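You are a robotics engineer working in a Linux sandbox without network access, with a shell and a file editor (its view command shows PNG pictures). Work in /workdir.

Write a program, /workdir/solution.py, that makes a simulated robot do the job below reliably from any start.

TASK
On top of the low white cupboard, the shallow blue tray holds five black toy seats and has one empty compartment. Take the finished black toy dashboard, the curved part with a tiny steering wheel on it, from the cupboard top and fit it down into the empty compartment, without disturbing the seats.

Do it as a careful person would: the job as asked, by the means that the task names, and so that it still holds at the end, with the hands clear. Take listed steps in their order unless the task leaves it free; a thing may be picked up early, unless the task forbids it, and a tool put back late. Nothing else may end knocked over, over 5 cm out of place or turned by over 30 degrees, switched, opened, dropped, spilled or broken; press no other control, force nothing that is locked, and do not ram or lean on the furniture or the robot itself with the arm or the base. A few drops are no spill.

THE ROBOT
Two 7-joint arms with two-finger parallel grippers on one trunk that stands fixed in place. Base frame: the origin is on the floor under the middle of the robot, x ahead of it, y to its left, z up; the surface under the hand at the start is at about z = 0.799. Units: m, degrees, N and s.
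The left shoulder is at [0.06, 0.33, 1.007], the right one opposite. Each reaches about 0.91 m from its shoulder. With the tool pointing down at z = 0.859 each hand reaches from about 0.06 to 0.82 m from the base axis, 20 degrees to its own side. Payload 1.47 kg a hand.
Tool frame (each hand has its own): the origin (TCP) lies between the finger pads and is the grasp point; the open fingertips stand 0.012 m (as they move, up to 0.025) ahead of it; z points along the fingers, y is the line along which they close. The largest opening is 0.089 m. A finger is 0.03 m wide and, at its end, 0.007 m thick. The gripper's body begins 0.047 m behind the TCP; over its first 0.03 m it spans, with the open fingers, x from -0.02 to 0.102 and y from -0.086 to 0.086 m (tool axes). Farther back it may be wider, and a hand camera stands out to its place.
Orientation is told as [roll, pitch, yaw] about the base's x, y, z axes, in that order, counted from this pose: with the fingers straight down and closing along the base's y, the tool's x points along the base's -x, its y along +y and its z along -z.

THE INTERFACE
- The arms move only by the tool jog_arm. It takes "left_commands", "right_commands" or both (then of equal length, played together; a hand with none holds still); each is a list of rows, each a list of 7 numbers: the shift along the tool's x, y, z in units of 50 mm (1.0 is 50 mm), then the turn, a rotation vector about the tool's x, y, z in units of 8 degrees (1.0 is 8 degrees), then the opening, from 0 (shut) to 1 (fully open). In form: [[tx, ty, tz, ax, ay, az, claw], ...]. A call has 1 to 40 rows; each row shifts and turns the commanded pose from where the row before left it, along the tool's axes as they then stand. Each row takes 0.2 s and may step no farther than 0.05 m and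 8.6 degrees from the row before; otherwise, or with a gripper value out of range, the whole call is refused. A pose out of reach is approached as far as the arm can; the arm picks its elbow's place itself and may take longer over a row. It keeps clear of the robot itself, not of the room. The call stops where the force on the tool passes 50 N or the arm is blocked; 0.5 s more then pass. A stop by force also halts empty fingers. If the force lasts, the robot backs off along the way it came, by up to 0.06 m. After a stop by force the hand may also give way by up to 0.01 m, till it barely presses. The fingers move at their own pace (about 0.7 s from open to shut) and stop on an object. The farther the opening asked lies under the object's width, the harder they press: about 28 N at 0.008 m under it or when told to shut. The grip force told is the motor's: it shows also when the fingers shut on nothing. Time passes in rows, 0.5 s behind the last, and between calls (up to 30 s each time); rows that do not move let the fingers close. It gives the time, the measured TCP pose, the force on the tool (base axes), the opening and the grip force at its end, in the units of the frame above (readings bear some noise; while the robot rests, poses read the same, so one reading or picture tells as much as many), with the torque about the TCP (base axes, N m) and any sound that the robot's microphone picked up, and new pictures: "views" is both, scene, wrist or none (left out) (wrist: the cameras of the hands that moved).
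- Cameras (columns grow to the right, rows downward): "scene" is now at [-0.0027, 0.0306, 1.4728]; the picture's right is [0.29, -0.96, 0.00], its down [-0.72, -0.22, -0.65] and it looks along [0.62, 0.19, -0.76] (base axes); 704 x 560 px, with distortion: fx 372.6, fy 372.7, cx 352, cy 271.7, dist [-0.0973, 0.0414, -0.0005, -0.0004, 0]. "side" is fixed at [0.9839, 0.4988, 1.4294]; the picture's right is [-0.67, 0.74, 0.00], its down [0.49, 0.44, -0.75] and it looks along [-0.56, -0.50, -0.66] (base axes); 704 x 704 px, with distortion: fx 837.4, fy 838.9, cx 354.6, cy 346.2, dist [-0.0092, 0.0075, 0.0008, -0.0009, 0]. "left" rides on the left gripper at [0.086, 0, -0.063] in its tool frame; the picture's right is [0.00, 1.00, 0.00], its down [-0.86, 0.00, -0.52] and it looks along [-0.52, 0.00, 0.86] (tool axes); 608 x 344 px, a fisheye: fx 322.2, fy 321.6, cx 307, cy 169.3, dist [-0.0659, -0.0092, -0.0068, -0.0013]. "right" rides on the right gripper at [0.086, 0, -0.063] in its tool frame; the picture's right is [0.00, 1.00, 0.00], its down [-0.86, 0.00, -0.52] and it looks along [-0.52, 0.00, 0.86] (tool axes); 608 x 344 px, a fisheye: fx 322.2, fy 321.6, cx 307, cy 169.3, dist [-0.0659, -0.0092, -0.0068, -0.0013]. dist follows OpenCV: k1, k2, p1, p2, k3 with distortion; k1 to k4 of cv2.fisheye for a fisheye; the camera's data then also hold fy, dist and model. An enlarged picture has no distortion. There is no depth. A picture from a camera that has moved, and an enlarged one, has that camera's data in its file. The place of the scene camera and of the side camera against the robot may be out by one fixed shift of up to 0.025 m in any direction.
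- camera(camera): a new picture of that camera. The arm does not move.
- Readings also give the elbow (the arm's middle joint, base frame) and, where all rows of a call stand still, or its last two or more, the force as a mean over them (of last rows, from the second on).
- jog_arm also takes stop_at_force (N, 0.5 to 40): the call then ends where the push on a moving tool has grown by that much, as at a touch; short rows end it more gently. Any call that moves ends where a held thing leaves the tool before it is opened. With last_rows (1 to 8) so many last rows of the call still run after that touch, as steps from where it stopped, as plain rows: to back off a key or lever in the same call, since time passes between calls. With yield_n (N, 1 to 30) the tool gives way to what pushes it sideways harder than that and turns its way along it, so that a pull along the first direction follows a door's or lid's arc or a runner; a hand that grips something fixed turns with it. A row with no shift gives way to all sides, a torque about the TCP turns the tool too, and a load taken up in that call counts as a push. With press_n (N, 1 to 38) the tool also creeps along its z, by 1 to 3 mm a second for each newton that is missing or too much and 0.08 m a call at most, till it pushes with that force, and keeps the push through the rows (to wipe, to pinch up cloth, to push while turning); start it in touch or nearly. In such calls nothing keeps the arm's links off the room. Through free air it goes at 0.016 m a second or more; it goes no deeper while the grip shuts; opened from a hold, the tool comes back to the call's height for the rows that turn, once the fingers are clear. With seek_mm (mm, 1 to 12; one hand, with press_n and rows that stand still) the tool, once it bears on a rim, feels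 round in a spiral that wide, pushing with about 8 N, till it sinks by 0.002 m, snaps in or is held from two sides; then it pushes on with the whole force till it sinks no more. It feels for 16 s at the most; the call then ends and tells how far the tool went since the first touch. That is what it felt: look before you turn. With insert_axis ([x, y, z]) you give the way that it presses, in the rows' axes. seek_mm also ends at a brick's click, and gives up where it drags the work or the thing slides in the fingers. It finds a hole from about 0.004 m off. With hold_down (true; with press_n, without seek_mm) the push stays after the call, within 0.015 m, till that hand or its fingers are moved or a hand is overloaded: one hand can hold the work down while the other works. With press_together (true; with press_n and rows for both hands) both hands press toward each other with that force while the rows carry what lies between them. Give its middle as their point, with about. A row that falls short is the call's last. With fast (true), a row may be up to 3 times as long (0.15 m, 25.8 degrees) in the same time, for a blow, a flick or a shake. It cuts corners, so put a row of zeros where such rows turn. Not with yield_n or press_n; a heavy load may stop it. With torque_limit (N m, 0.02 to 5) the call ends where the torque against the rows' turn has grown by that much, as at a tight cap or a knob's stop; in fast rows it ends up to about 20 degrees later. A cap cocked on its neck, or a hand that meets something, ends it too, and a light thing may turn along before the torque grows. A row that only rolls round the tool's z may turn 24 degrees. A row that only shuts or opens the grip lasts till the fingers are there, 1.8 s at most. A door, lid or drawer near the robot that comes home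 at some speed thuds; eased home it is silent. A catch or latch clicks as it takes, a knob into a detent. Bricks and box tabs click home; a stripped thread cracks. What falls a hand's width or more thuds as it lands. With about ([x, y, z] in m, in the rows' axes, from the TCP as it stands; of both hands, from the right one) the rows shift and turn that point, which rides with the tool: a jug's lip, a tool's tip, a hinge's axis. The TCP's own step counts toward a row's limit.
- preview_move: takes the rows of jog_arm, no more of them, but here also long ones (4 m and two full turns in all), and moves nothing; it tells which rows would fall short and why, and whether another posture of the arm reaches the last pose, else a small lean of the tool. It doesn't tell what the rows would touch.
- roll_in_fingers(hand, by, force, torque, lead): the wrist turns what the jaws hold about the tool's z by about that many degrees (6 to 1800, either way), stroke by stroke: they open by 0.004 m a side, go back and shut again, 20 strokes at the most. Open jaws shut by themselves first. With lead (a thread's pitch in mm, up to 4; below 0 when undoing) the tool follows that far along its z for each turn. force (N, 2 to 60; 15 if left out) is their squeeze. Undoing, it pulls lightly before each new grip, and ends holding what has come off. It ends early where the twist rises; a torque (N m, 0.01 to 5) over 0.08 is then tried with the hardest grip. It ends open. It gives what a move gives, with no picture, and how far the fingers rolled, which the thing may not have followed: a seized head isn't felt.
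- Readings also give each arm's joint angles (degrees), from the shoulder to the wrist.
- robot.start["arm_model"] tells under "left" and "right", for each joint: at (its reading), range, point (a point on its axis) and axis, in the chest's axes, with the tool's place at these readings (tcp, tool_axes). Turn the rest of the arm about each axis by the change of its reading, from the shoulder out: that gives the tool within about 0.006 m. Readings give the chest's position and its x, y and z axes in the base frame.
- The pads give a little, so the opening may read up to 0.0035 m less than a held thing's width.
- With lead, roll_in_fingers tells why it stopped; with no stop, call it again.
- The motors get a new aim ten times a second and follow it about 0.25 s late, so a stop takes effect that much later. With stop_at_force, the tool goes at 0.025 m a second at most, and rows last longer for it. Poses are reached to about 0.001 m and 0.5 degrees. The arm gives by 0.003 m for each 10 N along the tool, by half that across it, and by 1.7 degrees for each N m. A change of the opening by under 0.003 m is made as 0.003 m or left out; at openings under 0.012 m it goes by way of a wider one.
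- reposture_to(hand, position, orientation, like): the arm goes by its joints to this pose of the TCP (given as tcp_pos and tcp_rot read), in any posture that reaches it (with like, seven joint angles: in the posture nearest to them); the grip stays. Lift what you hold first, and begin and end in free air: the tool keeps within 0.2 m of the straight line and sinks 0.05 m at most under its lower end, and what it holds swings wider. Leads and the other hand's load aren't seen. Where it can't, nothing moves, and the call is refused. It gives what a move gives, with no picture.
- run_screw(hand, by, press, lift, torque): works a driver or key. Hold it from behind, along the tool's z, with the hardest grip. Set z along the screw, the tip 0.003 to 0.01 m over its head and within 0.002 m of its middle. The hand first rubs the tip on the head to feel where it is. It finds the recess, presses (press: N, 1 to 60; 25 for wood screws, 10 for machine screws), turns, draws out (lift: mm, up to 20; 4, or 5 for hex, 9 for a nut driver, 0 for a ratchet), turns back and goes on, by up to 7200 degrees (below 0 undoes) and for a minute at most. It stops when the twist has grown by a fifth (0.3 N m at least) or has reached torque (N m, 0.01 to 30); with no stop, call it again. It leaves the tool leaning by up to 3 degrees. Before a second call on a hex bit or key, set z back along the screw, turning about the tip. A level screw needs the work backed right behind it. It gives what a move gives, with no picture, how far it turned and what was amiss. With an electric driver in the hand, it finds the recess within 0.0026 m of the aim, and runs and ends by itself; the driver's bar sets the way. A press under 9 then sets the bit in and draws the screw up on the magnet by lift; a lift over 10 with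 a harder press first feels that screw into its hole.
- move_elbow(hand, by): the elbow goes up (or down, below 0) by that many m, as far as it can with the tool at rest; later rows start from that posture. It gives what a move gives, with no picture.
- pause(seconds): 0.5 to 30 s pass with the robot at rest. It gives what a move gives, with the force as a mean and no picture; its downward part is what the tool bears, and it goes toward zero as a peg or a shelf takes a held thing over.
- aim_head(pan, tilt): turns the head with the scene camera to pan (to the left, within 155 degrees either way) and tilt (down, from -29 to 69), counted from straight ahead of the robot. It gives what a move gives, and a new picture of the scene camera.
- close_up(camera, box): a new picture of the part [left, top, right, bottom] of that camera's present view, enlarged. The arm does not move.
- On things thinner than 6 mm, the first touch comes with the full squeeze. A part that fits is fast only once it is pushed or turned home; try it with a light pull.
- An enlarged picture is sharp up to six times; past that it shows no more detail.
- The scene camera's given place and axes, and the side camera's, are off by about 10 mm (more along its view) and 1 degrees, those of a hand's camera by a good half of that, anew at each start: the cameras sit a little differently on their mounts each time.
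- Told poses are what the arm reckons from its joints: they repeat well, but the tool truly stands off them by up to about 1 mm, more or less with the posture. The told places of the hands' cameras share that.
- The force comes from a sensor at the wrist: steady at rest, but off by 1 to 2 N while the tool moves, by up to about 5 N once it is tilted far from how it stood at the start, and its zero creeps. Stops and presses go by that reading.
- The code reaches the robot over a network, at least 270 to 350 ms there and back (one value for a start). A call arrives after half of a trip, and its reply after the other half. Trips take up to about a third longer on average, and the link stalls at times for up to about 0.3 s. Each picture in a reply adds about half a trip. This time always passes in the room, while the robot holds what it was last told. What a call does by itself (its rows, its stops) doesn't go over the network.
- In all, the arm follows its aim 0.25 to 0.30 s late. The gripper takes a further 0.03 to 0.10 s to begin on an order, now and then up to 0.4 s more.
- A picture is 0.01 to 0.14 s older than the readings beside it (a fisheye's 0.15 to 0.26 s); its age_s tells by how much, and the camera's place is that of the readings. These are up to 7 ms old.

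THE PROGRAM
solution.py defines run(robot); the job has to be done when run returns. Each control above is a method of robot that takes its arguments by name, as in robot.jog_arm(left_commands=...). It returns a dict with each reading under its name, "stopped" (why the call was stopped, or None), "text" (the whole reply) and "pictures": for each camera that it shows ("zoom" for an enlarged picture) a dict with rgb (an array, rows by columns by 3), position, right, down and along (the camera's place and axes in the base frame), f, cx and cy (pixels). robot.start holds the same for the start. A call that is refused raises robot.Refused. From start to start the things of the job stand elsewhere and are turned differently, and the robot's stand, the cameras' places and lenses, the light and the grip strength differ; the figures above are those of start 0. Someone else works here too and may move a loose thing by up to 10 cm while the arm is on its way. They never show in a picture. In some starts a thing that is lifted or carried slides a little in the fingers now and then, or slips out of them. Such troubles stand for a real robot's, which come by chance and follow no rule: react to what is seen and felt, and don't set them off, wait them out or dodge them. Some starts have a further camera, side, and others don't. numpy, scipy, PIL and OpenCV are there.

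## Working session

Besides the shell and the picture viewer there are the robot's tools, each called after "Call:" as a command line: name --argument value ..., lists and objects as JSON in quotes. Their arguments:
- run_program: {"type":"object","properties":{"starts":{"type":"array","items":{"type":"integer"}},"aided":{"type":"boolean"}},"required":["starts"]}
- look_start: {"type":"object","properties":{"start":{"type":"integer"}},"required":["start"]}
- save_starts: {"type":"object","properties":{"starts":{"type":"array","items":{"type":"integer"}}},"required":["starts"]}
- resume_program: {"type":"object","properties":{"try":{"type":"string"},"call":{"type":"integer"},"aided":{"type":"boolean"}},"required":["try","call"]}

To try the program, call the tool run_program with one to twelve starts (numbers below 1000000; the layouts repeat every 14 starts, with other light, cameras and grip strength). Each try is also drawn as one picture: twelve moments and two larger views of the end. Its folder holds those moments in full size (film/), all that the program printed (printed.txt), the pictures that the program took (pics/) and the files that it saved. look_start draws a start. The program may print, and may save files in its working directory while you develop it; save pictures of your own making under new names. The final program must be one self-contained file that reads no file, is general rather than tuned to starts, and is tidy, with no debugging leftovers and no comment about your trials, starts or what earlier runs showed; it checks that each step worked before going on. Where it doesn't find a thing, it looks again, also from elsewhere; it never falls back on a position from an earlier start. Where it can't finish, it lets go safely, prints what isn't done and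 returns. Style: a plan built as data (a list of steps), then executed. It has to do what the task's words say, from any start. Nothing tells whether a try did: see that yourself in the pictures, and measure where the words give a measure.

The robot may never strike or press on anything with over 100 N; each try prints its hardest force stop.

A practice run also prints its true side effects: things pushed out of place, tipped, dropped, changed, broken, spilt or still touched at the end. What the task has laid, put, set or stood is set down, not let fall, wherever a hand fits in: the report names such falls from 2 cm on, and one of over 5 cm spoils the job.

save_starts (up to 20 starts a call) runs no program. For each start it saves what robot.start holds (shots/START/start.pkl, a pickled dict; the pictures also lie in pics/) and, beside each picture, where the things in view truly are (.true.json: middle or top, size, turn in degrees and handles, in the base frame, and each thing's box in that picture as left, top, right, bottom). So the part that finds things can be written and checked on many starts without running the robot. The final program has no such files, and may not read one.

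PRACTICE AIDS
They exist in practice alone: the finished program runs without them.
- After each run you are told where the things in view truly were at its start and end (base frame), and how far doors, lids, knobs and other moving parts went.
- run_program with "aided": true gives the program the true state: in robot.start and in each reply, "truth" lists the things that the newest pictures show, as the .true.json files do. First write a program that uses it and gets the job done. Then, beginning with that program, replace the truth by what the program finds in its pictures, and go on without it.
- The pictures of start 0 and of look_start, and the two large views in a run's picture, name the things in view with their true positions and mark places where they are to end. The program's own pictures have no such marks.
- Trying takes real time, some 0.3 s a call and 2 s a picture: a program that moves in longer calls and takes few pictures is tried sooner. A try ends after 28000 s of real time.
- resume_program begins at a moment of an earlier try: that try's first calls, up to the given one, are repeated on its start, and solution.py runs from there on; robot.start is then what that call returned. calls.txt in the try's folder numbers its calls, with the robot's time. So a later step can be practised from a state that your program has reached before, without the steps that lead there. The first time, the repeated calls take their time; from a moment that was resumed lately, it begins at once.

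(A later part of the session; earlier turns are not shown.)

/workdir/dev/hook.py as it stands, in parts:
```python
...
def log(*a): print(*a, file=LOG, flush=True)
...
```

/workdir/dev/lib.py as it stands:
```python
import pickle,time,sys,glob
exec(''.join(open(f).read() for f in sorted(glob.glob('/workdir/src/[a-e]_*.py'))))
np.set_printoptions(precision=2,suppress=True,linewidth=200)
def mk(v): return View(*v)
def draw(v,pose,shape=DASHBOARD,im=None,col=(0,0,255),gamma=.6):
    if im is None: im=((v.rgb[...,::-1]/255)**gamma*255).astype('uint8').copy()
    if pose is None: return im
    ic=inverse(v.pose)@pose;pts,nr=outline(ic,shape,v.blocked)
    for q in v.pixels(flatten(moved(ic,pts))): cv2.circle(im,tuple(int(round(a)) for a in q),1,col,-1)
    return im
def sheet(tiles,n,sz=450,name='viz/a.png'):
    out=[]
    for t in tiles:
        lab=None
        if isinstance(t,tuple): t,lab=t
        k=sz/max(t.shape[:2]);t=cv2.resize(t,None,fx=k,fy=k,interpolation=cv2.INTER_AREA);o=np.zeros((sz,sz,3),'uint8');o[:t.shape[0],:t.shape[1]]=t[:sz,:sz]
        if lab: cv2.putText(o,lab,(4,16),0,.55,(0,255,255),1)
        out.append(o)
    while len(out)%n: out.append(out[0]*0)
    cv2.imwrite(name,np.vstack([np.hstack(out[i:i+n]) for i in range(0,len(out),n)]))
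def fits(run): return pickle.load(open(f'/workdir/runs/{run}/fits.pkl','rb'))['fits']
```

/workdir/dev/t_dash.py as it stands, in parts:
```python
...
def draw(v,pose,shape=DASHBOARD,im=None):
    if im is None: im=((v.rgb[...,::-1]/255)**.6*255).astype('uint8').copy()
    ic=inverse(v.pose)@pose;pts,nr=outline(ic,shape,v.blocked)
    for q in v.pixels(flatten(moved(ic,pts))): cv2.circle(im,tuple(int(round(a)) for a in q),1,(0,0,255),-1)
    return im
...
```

Call:
run_program --starts '[44,57,59,50,52,60]' --aided true

```text
start 44: the program ran to its end; ended at 372 s after 180 calls; force stops 0; side effects: none; picture: runs/019_start44/film.png
truly, at the start (base frame, m): finished toy dashboard middle [0.533, 0.043, 0.804], turned -55.0 degrees; front right cell of the blue packing tray top [0.689, -0.037, 0.802], turned -90.0 degrees; parts bin middle [0.69, -0.2, 0.862], turned -93.0 degrees; yellow weighing dish middle [0.6, 0.285, 0.81], turned -86.0 degrees; toy rear seat middle [0.69, 0.029, 0.809], turned -90.0 degrees; toy rear seat middle [0.731, -0.033, 0.809], turned -90.0 degrees; blue packing tray middle [0.71, 0.025, 0.808], turned -90.0 degrees
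truly, at the end (base frame, m): finished toy dashboard middle [0.686, -0.041, 0.809], turned -100.0 degrees; front right cell of the blue packing tray top [0.689, -0.037, 0.802], turned -90.0 degrees; toy rear seat middle [0.69, 0.091, 0.809], turned -90.0 degrees; toy rear seat middle [0.731, 0.091, 0.809], turned -90.0 degrees; yellow weighing dish middle [0.6, 0.285, 0.81], turned -86.0 degrees; toy rear seat middle [0.69, 0.029, 0.809], turned -90.0 degrees; blue packing tray middle [0.71, 0.025, 0.808], turned -90.0 degrees; toy rear seat middle [0.731, 0.029, 0.809], turned -90.0 degrees; tape dispenser middle [0.79, 0.32, 0.836], turned -80.0 degrees; toy rear seat middle [0.731, -0.033, 0.809], turned -90.0 degrees; parts bin middle [0.69, -0.2, 0.862], turned -93.0 degrees
truly, parts that move: right supply cupboard door turns from 0 (shut) to 108 (open) degrees: 0 at the start, 0 to 0 on the way, 0 at the end; left supply cupboard door turns from 0 (shut) to 108 (open) degrees: 0 at the start, 0 to 0 on the way, 0 at the end
Could not fit it into the compartment: the arm stopped: stopped in row 3 (left hand): the held thing left the tool; the commanded pose is now the measured one
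Could not see it seated: the dashboard lies beside the tray
Could not locate the dashboard: the dashboard is not where it was seen
Could not locate the dashboard: the dashboard is not in sight
Could not locate the dashboard: the dashboard is not in sight
Could not locate the dashboard: the dashboard is not in sight
Could not locate the dashboard: the dashboard is not in sight
Could not locate the dashboard: the dashboard is not in sight
Could not locate the dashboard: the dashboard is not in sight
Could not locate the dashboard: the dashboard is not in sight
Could not locate the dashboard: the dashboard is not in sight
Not done: locate the dashboard, reach for it, take it, carry it to the tray, measure the tray, fit it into the compartment, see it seated, withdraw the hand

start 57: the program ran to its end; ended at 110 s after 51 calls; force stops 0; side effects: none; picture: runs/019_start57/film.png
truly, at the start (base frame, m): finished toy dashboard middle [0.59, -0.034, 0.804], turned 4.0 degrees; front right cell of the blue packing tray top [0.739, -0.067, 0.802], turned -90.0 degrees; parts bin middle [0.74, -0.2, 0.862], turned -93.0 degrees; yellow weighing dish middle [0.65, 0.255, 0.81], turned -86.0 degrees
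truly, at the end (base frame, m): finished toy dashboard middle [0.738, -0.064, 0.806], turned 74.0 degrees; front right cell of the blue packing tray top [0.74, -0.067, 0.802], turned -90.0 degrees; toy rear seat middle [0.74, 0.061, 0.809], turned -90.0 degrees; toy rear seat middle [0.74, -0.001, 0.809], turned -90.0 degrees; blue packing tray middle [0.76, -0.005, 0.808], turned -90.0 degrees; toy rear seat middle [0.781, 0.061, 0.809], turned -90.0 degrees; toy rear seat middle [0.781, -0.001, 0.809], turned -90.0 degrees; toy rear seat middle [0.781, -0.063, 0.809], turned -90.0 degrees; yellow weighing dish middle [0.65, 0.255, 0.81], turned -86.0 degrees; parts bin middle [0.74, -0.2, 0.862], turned -93.0 degrees
truly, parts that move: right supply cupboard door turns from 0 (shut) to 108 (open) degrees: 0 at the start, 0 to 0 on the way, 0 at the end
Done: the dashboard lies in the compartment.

start 59: the program ran to its end; ended at 146 s after 73 calls; force stops 0; side effects: none; picture: runs/019_start59/film.png
truly, at the start (base frame, m): finished toy dashboard middle [0.574, 0.229, 0.804], turned 111.0 degrees; front right cell of the blue packing tray top [0.739, -0.01, 0.802], turned -90.0 degrees; yellow weighing dish middle [0.65, 0.312, 0.81], turned -86.0 degrees; parts bin middle [0.74, -0.25, 0.862], turned -93.0 degrees; toy rear seat middle [0.74, 0.056, 0.809], turned -90.0 degrees; toy rear seat middle [0.781, -0.006, 0.809], turned -90.0 degrees; blue packing tray middle [0.76, 0.052, 0.808], turned -90.0 degrees; toy rear seat middle [0.781, 0.056, 0.809], turned -90.0 degrees; toy rear seat middle [0.74, 0.118, 0.809], turned -90.0 degrees
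truly, at the end (base frame, m): finished toy dashboard middle [0.739, -0.01, 0.806], turned 91.0 degrees; front right cell of the blue packing tray top [0.739, -0.01, 0.802], turned -90.0 degrees; toy rear seat middle [0.74, 0.056, 0.809], turned -90.0 degrees; toy rear seat middle [0.74, 0.118, 0.809], turned -90.0 degrees; blue packing tray middle [0.76, 0.052, 0.808], turned -90.0 degrees; toy rear seat middle [0.781, 0.056, 0.809], turned -90.0 degrees; toy rear seat middle [0.781, 0.118, 0.809], turned -90.0 degrees; toy rear seat middle [0.781, -0.006, 0.809], turned -90.0 degrees; yellow weighing dish middle [0.65, 0.312, 0.81], turned -86.0 degrees; tape dispenser middle [0.84, 0.27, 0.836], turned -80.0 degrees; parts bin middle [0.74, -0.25, 0.862], turned -93.0 degrees
truly, parts that move: left supply cupboard door turns from 0 (shut) to 108 (open) degrees: 0 at the start, 0 to 0 on the way, 0 at the end
Could not carry it to the tray: the arm stopped: stopped in row 7 (left hand): the held thing left the tool; the commanded pose is now the measured one
Done: the dashboard lies in the compartment.

start 50: the program ran to its end; ended at 106 s after 51 calls; force stops 0; side effects: none; picture: runs/019_start50/film.png
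truly, at the start (base frame, m): finished toy dashboard middle [0.732, 0.072, 0.804], turned -110.0 degrees; front right cell of the blue packing tray top [0.789, 0.013, 0.802], turned -90.0 degrees
truly, at the end (base frame, m): finished toy dashboard middle [0.79, 0.013, 0.806], turned -90.0 degrees; front right cell of the blue packing tray top [0.789, 0.013, 0.802], turned -90.0 degrees; toy rear seat middle [0.79, 0.079, 0.809], turned -90.0 degrees; toy rear seat middle [0.79, 0.141, 0.809], turned -90.0 degrees; blue packing tray middle [0.81, 0.075, 0.808], turned -90.0 degrees; toy rear seat middle [0.831, 0.079, 0.809], turned -90.0 degrees; toy rear seat middle [0.831, 0.141, 0.809], turned -90.0 degrees; toy rear seat middle [0.831, 0.017, 0.809], turned -90.0 degrees; yellow weighing dish middle [0.7, 0.335, 0.81], turned -86.0 degrees; tape dispenser middle [0.89, 0.27, 0.836], turned -80.0 degrees
truly, parts that move: left supply cupboard door turns from 0 (shut) to 108 (open) degrees: 0 at the start, 0 to 0 on the way, 0 at the end
Done: the dashboard lies in the compartment.

start 52: the program ran to its end; ended at 111 s after 51 calls; force stops 0; side effects: none; picture: runs/019_start52/film.png
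truly, at the start (base frame, m): finished toy dashboard middle [0.58, 0.162, 0.804], turned -64.0 degrees; front right cell of the blue packing tray top [0.829, -0.002, 0.802], turned -90.0 degrees; parts bin middle [0.74, -0.2, 0.862], turned -93.0 degrees
truly, at the end (base frame, m): finished toy dashboard middle [0.829, -0.004, 0.806], turned -104.0 degrees; front right cell of the blue packing tray top [0.829, -0.001, 0.802], turned -90.0 degrees; toy rear seat middle [0.83, 0.127, 0.809], turned -90.0 degrees; toy rear seat middle [0.83, 0.065, 0.809], turned -90.0 degrees; blue packing tray middle [0.85, 0.061, 0.808], turned -90.0 degrees; toy rear seat middle [0.871, 0.127, 0.809], turned -90.0 degrees; toy rear seat middle [0.871, 0.065, 0.809], turned -90.0 degrees; yellow weighing dish middle [0.74, 0.32, 0.81], turned -86.0 degrees; toy rear seat middle [0.871, 0.003, 0.809], turned -90.0 degrees; parts bin middle [0.74, -0.2, 0.862], turned -93.0 degrees; tape dispenser middle [0.84, 0.32, 0.836], turned -80.0 degrees
truly, parts that move: left supply cupboard door turns from 0 (shut) to 108 (open) degrees: 0 at the start, 0 to 0 on the way, 0 at the end
Done: the dashboard lies in the compartment.

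start 60: the program ran to its end; ended at 108 s after 51 calls; force stops 0; side effects: none; picture: runs/019_start60/film.png
truly, at the start (base frame, m): finished toy dashboard middle [0.584, 0.19, 0.804], turned 52.0 degrees; front right cell of the blue packing tray top [0.689, 0.064, 0.802], turned -90.0 degrees; yellow weighing dish middle [0.6, 0.386, 0.81], turned -86.0 degrees; parts bin middle [0.69, -0.2, 0.862], turned -93.0 degrees
truly, at the end (base frame, m): finished toy dashboard middle [0.689, 0.064, 0.806], turned 90.0 degrees; front right cell of the blue packing tray top [0.689, 0.064, 0.802], turned -90.0 degrees; toy rear seat middle [0.69, 0.13, 0.809], turned -90.0 degrees; toy rear seat middle [0.69, 0.192, 0.809], turned -90.0 degrees; blue packing tray middle [0.71, 0.126, 0.808], turned -90.0 degrees; toy rear seat middle [0.731, 0.13, 0.809], turned -90.0 degrees; toy rear seat middle [0.731, 0.192, 0.809], turned -90.0 degrees; toy rear seat middle [0.731, 0.068, 0.809], turned -90.0 degrees; yellow weighing dish middle [0.6, 0.386, 0.81], turned -86.0 degrees; tape dispenser middle [0.79, 0.32, 0.836], turned -80.0 degrees; parts bin middle [0.69, -0.2, 0.862], turned -93.0 degrees
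truly, parts that move: left supply cupboard door turns from 0 (shut) to 108 (open) degrees: 0 at the start, 0 to 0 on the way, 0 at the end
Done: the dashboard lies in the compartment.
```

```bash
cd /workdir && cat > dev/brief.sh <<'E'
#!/bin/bash
# brief.sh run from-step [lines]
awk "/^$2/{c++} c>=1" /workdir/runs/$1/log.txt | grep -v "preview\|^  rep" | sed -E 's/ q=\[[^]]*\] e=\[[^]]*\]//; s/ +/ /g; s/\[ /[/g' | head -${3:-30} | cut -c1-190
E
chmod +x dev/brief.sh; dev/brief.sh 019_start44 carry_it 22; echo; dev/brief.sh 019_start59 carry_it 7 ; for s in 57 50 52 60 59; do echo == $s;  dev/brief.sh 019_start$s fit_it_in 30 | grep "faint\|placing\|found\|NONE\|w=55"; done
```

```text
carry_it
 jog t=64.8 n=11 [617.2 -19.4 856.7] w=55.3 g=20.4 F=[-0.2, 0.5, -0.2] 
 fit part s=0.94 [621.4 -17.9 826.1] [0.1 0.2 -102.8] d=[-0.1 -0.3 -0.8] [0.2 0. 1.1] ([0.625, -0.024, 0.828], -103.0, 67)
measure_the_tray
 fit tray s=0.98 [709.2 28.1 801.4] [-0. 0. 90.5] d=[0.7 -0.3 0.6] [-0. 0. 0.1] 
fit_it_in
 jog t=69.3 n=4 [680.7 -33. 851.4] w=44.9 g=0.1 F=[-0.1, 0.0, -0.4] stopped in row 3 (left hand): the held thing left the tool; the commanded pose is now the measured one
 SETBACK the arm stopped: stopped in row 3 (left hand): the held thing left the tool; the commanded pose is now the measured one
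 jog t=71.0 n=3 [680.8 -32.8 851.5] w=60.9 g=0.0 F=[0.0, 0.1, -0.3] 
 jog t=72.6 n=4 [681. -33. 970.] w=60.9 g=0.0 F=[0.1, 0.4, -0.3] 
see_it_seated
 jog t=74.5 n=3 [681.1 -33. 970.1] w=88.7 g=0.0 F=[0.0, 0.6, -0.4] 
 jog t=76.1 n=4 [649.5 -13.2 985.9] w=88.7 g=0.2 F=[0.2, 0.4, -0.2] 
 jog t=79.1 n=7 [529.2 58.3 953.9] w=88.7 g=0.1 F=[-0.1, 0.5, -0.4] 
 fit tray s=0.99 [709.3 29.5 801.3] [-0. -0. 90.6] d=[1.5 -0.1 -0.1] [-0. -0. 0.2] 
 fit faint s=0.29 [655.8 -26.6 797.9] [-26.7 -1.8 -89.1] d=[3.5 9. -4.9] [-26.7 -1.8 14.2] ([0.686, -0.041, 0.809], -100.0, 60)
 found 19 cpu 21.8 in cell [6.4 33.7 -5.4] [-26.7 -1.8 -179.8]
 SETBACK the dashboard lies beside the tray
 jog t=99.9 n=2 [528.4 58. 969.5] w=88.7 g=0.0 F=[-0.1, 0.2, -0.2] 
locate_the_dashboard
 jog t=102.3 n=7 [620.9 -5.5 979.8] w=88.7 g=0.1 F=[0.0, 0.1, -0.3] 
 SETBACK the dashboard is not where it was seen

carry_it
 jog t=65.6 n=15 [618.3 125.9 855.5] w=50.8 g=0.1 F=[0.0, -0.5, -0.3] stopped in row 7 (left hand): the held thing left the tool; the commanded pose is now the measured one
 SETBACK the arm stopped: stopped in row 7 (left hand): the held thing left the tool; the commanded pose is now the measured one
 jog t=67.3 n=3 [618. 125.9 855.4] w=61.2 g=0.1 F=[0.1, -0.1, -0.3] 
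 jog t=68.9 n=4 [618.1 125.7 969.7] w=61.2 g=0.0 F=[-0.6, -0.2, -0.1] 
locate_the_dashboard
 jog t=71.0 n=6 [585.1 139.3 1006.6] w=60.8 g=0.1 F=[-0.2, -0.1, -0.2] 
== 57
 jog t=71.5 n=4 [736.9 -62.3 847.1] w=55.5 g=17.9 F=[-0.7, -1.2, 2.3] 
 fit faint s=0.55 [742.6 -69.4 818. ] [-0.9 1.2 72.3] d=[-0.2 -0. -0.5] [-0.9 1.5 0.3] ([0.74, -0.065, 0.824], 72.0, 67)
 off placing [5.4 -0.4 -3.7] [0.3 -0. 0.1] in cell [0.3 -0.1] depth -2.0
 jog t=74.8 n=4 [736.9 -62.8 840.8] w=55.5 g=18.5 F=[-0.3, -1.6, 2.7] 
 fit faint s=0.57 [742.2 -69.9 811.5] [0.2 0.2 71.9] d=[-0. 0.2 -0.4] [0.4 0. 0.3] ([0.74, -0.066, 0.817], 72.0, 66)
 off placing [-0.2 0.3 0.3] [-0.2 0.2 0.1] in cell [-0.4 0.2] depth 4.1
 fit faint s=0.54 [739.8 -67.9 801.2] [-0.1 -0.8 74.8] d=[-2.5 -10.1 -0. ] [-0.1 -0.8 2.9] ([0.738, -0.064, 0.806], 74.0, 66)
 found 7 cpu 23.3 in cell [0.1 -0.9 -0.3] [-0.1 -0.8 -15.1]
== 50
 jog t=68.2 n=4 [781.9 12.6 848.1] w=55.2 g=18.0 F=[0.1, 1.8, 0.6] 
 fit faint s=0.46 [785.6 14. 815.4] [2.7 -2. -89.7] d=[0.1 0.3 -1.4] [2.8 -2.3 0.3] ([0.79, 0.013, 0.819], -90.0, 66)
 off placing [4.6 0.4 -3.6] [0.1 -0.1 0.3] in cell [0.1 -0.2] depth 1.9
 jog t=71.3 n=4 [783.1 11.4 844.2] w=55.2 g=17.9 F=[0.3, 2.1, 0.9] 
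 fit faint s=0.54 [785.2 13.7 811.2] [-1.3 -0.8 -89.5] d=[-0. -0.2 -0.5] [-1.5 -0.6 0.2] ([0.79, 0.013, 0.815], -90.0, 64)
 off placing [0.3 0.4 -0.3] [0.1 0.2 -0.4] in cell [-0.4 0.1] depth 5.7
 fit faint s=0.50 [783.2 14.1 803.3] [-0.8 0.8 -89.6] d=[1.4 11.1 -5.3] [-1. -14.2 0.5] ([0.79, 0.013, 0.806], -90.0, 66)
 found 11 cpu 27.5 in cell [1.8 5.3 1. ] [-0.8 0.8 -179.5]
== 52
 jog t=72.1 n=4 [820. -0.6 849. ] w=55.3 g=17.0 F=[2.5, 0.0, -0.4] 
 fit faint s=0.60 [825.4 -1.5 821.3] [-0.3 1.1 -103.8] d=[-0.1 -0.1 0.4] [-0.3 1.1 -0. ] ([0.829, -0.004, 0.825], -104.0, 66)
 off placing [5. 0.4 -4.5] [0.1 0.1 -0. ] in cell [-0. 0.2] depth -4.2
 jog t=75.2 n=4 [820.6 -0.8 842.4] w=55.3 g=16.6 F=[2.7, -0.3, 0.3] 
 fit faint s=0.59 [826.2 -1.7 814.2] [1.9 0.2 -103.4] d=[-0. 0.1 0.2] [1.8 0.1 0.4] ([0.829, -0.004, 0.818], -104.0, 66)
 off placing [-0.1 0. 0.7] [0.1 0.1 0. ] in cell [-0.1 -0.6] depth 2.8
 fit faint s=0.52 [825.2 -2.4 802.1] [1.2 0.4 -103.6] d=[2.6 -0.1 0.2] [1.2 0.4 0.3] ([0.829, -0.004, 0.806], -104.0, 66)
 found 1 cpu 24.8 in cell [-1.1 4.8 -0.7] [1.2 0.4 166.3]
== 60
 jog t=70.5 n=4 [687.8 63. 848. ] w=55.1 g=16.6 F=[0.1, 0.4, 1.2] 
 fit faint s=0.52 [692. 61. 819.6] [0.1 2. 90.3] d=[-0.1 -0.2 0.7] [0.3 1.9 0.2] ([0.689, 0.063, 0.824], 90.0, 66)
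 off placing [3.7 0. -4.2] [0.1 0.1 -0.2] in cell [0. -0.1] depth -2.6
 jog t=73.5 n=4 [687.9 63.6 843.1] w=55.1 g=17.3 F=[-0.1, 0.1, 1.5] 
 fit faint s=0.51 [691.8 61.1 813.3] [1.3 1.2 89.8] d=[-0.1 0.1 -0.4] [1.4 1.2 0.2] ([0.689, 0.064, 0.819], 90.0, 66)
 off placing [0. -0.2 -0.2] [-0.3 0.1 0.3] in cell [0.1 0.2] depth 3.4
 fit faint s=0.50 [690.8 61.8 802. ] [1.8 -0.6 90.1] d=[0.5 1.4 0.6] [1.8 -0.6 0.1] ([0.689, 0.064, 0.806], 90.0, 66)
 found 1 cpu 19.9 in cell [-1.8 -2. -0.1] [1.8 -0.6 0.1]
== 59
 jog t=107.9 n=4 [738.7 -10.6 848.2] w=55.2 g=18.9 F=[-0.4, -0.1, -0.4] 
 fit faint s=0.61 [743.4 -13.1 818.6] [0.3 -0.6 90. ] d=[0. 0. -0.2] [0. -0.9 0. ] ([0.739, -0.011, 0.824], 90.0, 66)
 off placing [4.4 -0.1 -4.6] [-0.2 -0.3 -0.1] in cell [-0.2 0.1] depth -2.1
 jog t=111.1 n=4 [738. -10.2 842.3] w=55.2 g=18.8 F=[-0.4, -0.2, -0.2] 
 fit faint s=0.59 [743.2 -12.6 812.7] [-0.3 -0.1 90.4] d=[-0.1 -0.1 0. ] [-0.1 0.1 -0. ] ([0.739, -0.01, 0.817], 90.0, 66)
 off placing [-0.5 -0.4 -0.2] [0.4 0.2 -0.1] in cell [0.4 0.3] depth 3.7
 fit faint s=0.52 [743.1 -12.1 800.6] [-0.3 -0.6 91.3] d=[0.4 -12.5 -1.2] [-0.3 -0.6 1.2] ([0.739, -0.01, 0.806], 91.0, 66)
 found 7 cpu 20.0 in cell [-1.9 -2.9 -1.4] [-0.3 -0.6 1.2]
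```

```bash
cd /workdir && dev/brief.sh 019_start44 take_it 11 | tail -5; dev/brief.sh 019_start59 take_it 11 | tail -5; cat > dev/t_one.py <<'E'
exec(open('dev/pics.py').read())
T=[]
for run in sys.argv[1:]:
    f=[f for f in fits(run) if f['step']=='see_it_seated' and not f['tray']][0]
    for v in f['views']: v=mk(v); T.append(draw(v,f['pose'],gamma=.5))
sheet(T,2 if len(T)==2 else 4,700 if len(T)==2 else 420)
E
python3 dev/t_one.py 019_start44
```

```text
 fit part s=0.86 [528.2 42.3 800.8] [-0. 0. -54.7] d=[-0.1 -0.1 0. ] [-0. 0. -0.1] ([0.533, 0.043, 0.804], -55.0, 66)
 jog t=59.5 n=3 [526.3 38.2 830.6] w=55.3 g=20.7 F=[0.1, 0.0, -0.4] 
 jog t=61.1 n=4 [526.2 38.1 856.6] w=55.3 g=20.7 F=[0.2, 0.1, -0.5] 
 fit part s=0.92 [528.6 41.8 827.2] [-1.4 0.6 -54.5] d=[0.5 -0.1 0.6] [-1.3 0.6 0.4] ([0.533, 0.043, 0.831], -55.0, 66)
carry_it
 fit part s=0.94 [578.8 228.3 799.8] [-0. 0. 111.4] d=[0.3 0.1 -0. ] [-0. 0. 0.] ([0.574, 0.229, 0.804], 111.0, 66)
 jog t=61.2 n=3 [572.8 228.2 829.6] w=55.2 g=19.1 F=[-0.2, -0.2, -0.3] 
 jog t=63.0 n=4 [573.1 228.5 855.6] w=55.2 g=18.9 F=[0.0, 0.1, -0.5] 
 fit part s=0.96 [579.4 227.8 825.1] [-0.8 0.3 111.3] d=[-0.6 -0.2 -0.9] [-0.8 0.3 -0.4] ([0.574, 0.229, 0.829], 111.0, 66)
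carry_it
```

```bash
cd /workdir; ls; wc -l src/*.py; cat src/a_geometry.py
```

```text
dev
keep
log.txt
pics
runs
shots
solution.py
src
start0
viz
  177 src/a_geometry.py
  355 src/b_vision.py
  137 src/c_hand.py
  117 src/d_planner.py
  290 src/e_job.py
 1076 total
"""Fit the toy dashboard into the empty compartment of the blue tray.

The left hand takes the dashboard by its two ends, carries it low over the cupboard top, lowers it
into the mouth of the compartment and lets it settle. Everything is measured with the cameras, by
fitting the outlines of the tray and of the dashboard to the pictures.

Lengths are in metres and angles in degrees. A pose is a 4 x 4 matrix. A shape is a list of convex
pieces, each given by its corners.
"""
import collections
import contextlib
import itertools

import cv2
import numpy as np
from scipy.ndimage import (binary_closing, binary_dilation, binary_erosion, binary_fill_holes, binary_opening,
                           distance_transform_edt, gaussian_filter1d, map_coordinates)
from scipy.spatial import ConvexHull
from scipy.spatial.transform import Rotation

MM = 0.001
NOMINAL_TOP = 0.7995                                  # height of the cupboard top
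WORK_MIDDLE, WORK_HALF_SIZE = (0.65, 0.0), (0.5, 0.7)  # the area in front of the robot that is searched


# ---------------------------------------------------------------------------------------- poses

def frame(position=(0, 0, 0), axes=np.eye(3)):
    pose = np.eye(4)
    pose[:3, :3], pose[:3, 3] = axes, position
    return pose


def shift(x=0.0, y=0.0, z=0.0):
    return frame((x, y, z))


def turn(axes, angles):
    return frame(axes=Rotation.from_euler(axes, angles, degrees=True).as_matrix())


def nudge(step):
    """The pose for a shift in mm and a rotation vector in degrees."""
    return frame(np.multiply(step[:3], MM), cv2.Rodrigues(np.radians(step[3:6]))[0])


def inverse(pose):
    return np.linalg.inv(pose)


def moved(pose, points):
    return np.asarray(points) @ pose[:3, :3].T + pose[:3, 3]


def unit(vector):
    return np.divide(vector, np.linalg.norm(vector))


def rotation_vector(pose):
    return Rotation.from_matrix(pose[:3, :3]).as_rotvec(degrees=True)


def difference(a, b):
    """The distance and the angle between two poses."""
    return np.linalg.norm(a[:3, 3] - b[:3, 3]), np.linalg.norm(rotation_vector(inverse(a) @ b))


def near(a, b, distance, angle):
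    return all(np.less(difference(a, b), (distance, angle)))


def at_height_of(other, pose):
    return shift(z=other[2, 3] - pose[2, 3]) @ pose


def between(a, b, step=0.02, swing=5.0):
    """Evenly spaced poses on the straight way from a to b, without a."""
    distance, angle = difference(a, b)
    count = int(max(distance / step, angle / swing)) + 1
    spin = rotation_vector(inverse(a) @ b)
    return [shift(*(b - a)[:3, 3] * t) @ a @ nudge([0, 0, 0, *spin * t]) for t in np.arange(1, count + 1) / count]


# --------------------------------------------------------------------------------------- shapes

def box(xs, ys, zs):
    return list(itertools.product(xs, ys, zs))


def dashboard_shape():
    """Lying on its feet and tab: x runs toward the hook, y toward the tab, z up from the surface."""
    half = 25.6
    top = [(half * t, 10.1 - 8.5 * t * t, z) for t in (-1, -.8, -.55, -.28, 0, .28, .55, .8, 1) for z in (6.6, 7.7)]
    face = [(side * x, y, z) for side in (-1, 1) for x, y, z in ((half, -7, 7.6), (15.4, -7, 8.5), (half, -6.8, -1.5))]
    hood = box((-20.5, -3.9), [-7], [7.5]) + box((-15.5, -7.9), [-8.4], (8.4, 10.4)) + [(-12.1, 5, 8)]
    tab = box((-4.3, 4.3), (8, 19.5), (5.6, 7))
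    console = box((-3.6, 3.6), (-8.6, -6.5), (-4.7, 7.1))
    wheel = [(-12.1 + 5.6 * np.cos(a), y, 2.2 + 5.6 * np.sin(a)) for a in np.arange(12) * np.pi / 6 for y in (-13.7, -12.9)]
    column = box((-13.8, -10.4), (-13.3, -7), (0.5, 3.9))
    hook = [(x, y, z) for z in (5.5, 6.9)
            for x, y in ((half, -5.3), (28.2, -5.6), (29.6, -4.8), (30.2, -2.8), (29.7, -1.2), (half, -4.1))]
    feet = [[(side * x, y, z) for x in (half - 1, half)
             for y, z in ((-2.8, -3.8), (-1.8, -3.8), (-7.1, -1.5), (-7.1, 6.6), (1.6, 6.6))] for side in (-1, 1)]
    resting = shift(z=2.8 * MM) @ turn("x", -24)
    return [moved(resting, np.array(piece) * MM) for piece in [top + face, hood, tab, console, wheel, column, hook, *feet]]


def fingertip(opening):
    """How far the fingertips stand ahead of the TCP; they move on an arc."""
    return -0.0299 + np.sqrt(0.055 ** 2 - (opening / 2 - 0.009) ** 2)


def on_both_fingers(pieces, opening):
    return [(np.array(piece) * MM + (0, opening / 2, fingertip(opening))) * (1, side, 1) for piece in pieces for side in (-1, 1)]


def pad_shape(opening):
    return on_both_fingers([box((-14.7, 14.7), (0, 7.7), (-38, -1))], opening)


def link_shape(opening):
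    stem = box((-9, 9), (3, 13), (-48, -8))
    link = [(x, y, z) for x in (-9, 9) for y, z in ((13, -36), (28, -48), (39, -58), (47, -73), (45, -80), (24, -104), (0, -48))]
    return on_both_fingers([stem, link], opening)


def hand_shape(opening):
    """Fingers, gripper body, cable plug and wrist, in the tool frame."""
    body = box((-22, 22), (-51, 51), [-47]) + box((-37, 37), (-51, 51), [-150])
    plug = box((-53, -30), (-18, 18), (-118, -80))
    wrist = [(50 * np.cos(a), 50 * np.sin(a), z) for a in np.arange(8) * np.pi / 4 for z in (-300, -170)]
    return pad_shape(opening) + link_shape(opening) + [np.array(piece) * MM for piece in (body, plug, wrist)]


def skin(shape, spacing=0.008):
    """Points along the edges of a shape."""
    points = []
    for piece in shape:
        edges = {tuple(sorted(edge)) for face in ConvexHull(piece).simplices for edge in itertools.combinations(face, 2)}
        points += [np.linspace(piece[i], piece[j], int(np.linalg.norm(piece[i] - piece[j]) / spacing) + 2) for i, j in edges]
    return np.unique(np.vstack(points).round(4), axis=0)


DASHBOARD = dashboard_shape()
DASHBOARD_CORNERS = np.vstack(DASHBOARD)

# A way for the dashboard to lie: its pose on a level surface; the point midway between the spots
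# where the pads then hold its ends; its width there; the yaws against it at which they may close.
Lie = collections.namedtuple("Lie", "pose contact width skews")
UPRIGHT = Lie(np.eye(4), (0.0023, 0.001, 0.0095), 0.0555, (0, -7, -13))
UPTURNED = Lie(shift(z=0.0118) @ turn("xy", [208, 3]), (-0.0003, 0.005, 0.0105), 0.0512, (0,))

# The tray's frame lies under its middle, with x along its length.
RIM, FLOOR = 0.016, 0.002
TRAY_HALF_SIZE, CELL_HALF_SIZE = np.array([0.094, 0.042]), np.array([0.030, 0.0195])
TRAY = [np.array(box(*np.outer(TRAY_HALF_SIZE, (-1, 1)), (0, RIM - MM)))]
CELLS = [shift(x, y, FLOOR) for x in (-0.062, 0, 0.062) for y in (-0.0205, 0.0205)]


def lie_of(part):
    return UPRIGHT if part[2, 2] > 0 else UPTURNED


def footprint(part):
    """The middle and the half size of the dashboard's outline from above."""
    corners = moved(part, DASHBOARD_CORNERS)[:, :2]
    return (corners.min(axis=0) + corners.max(axis=0)) / 2, np.ptp(corners, axis=0) / 2


def lowest(part):
    return moved(part, DASHBOARD_CORNERS)[:, 2].min()


def outside(pose, half_size, points):
    """How far points lie outside a level oblong, seen from above; negative within it."""
    return (np.abs(moved(inverse(pose), points)[..., :2]) - half_size).max(axis=-1)
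```

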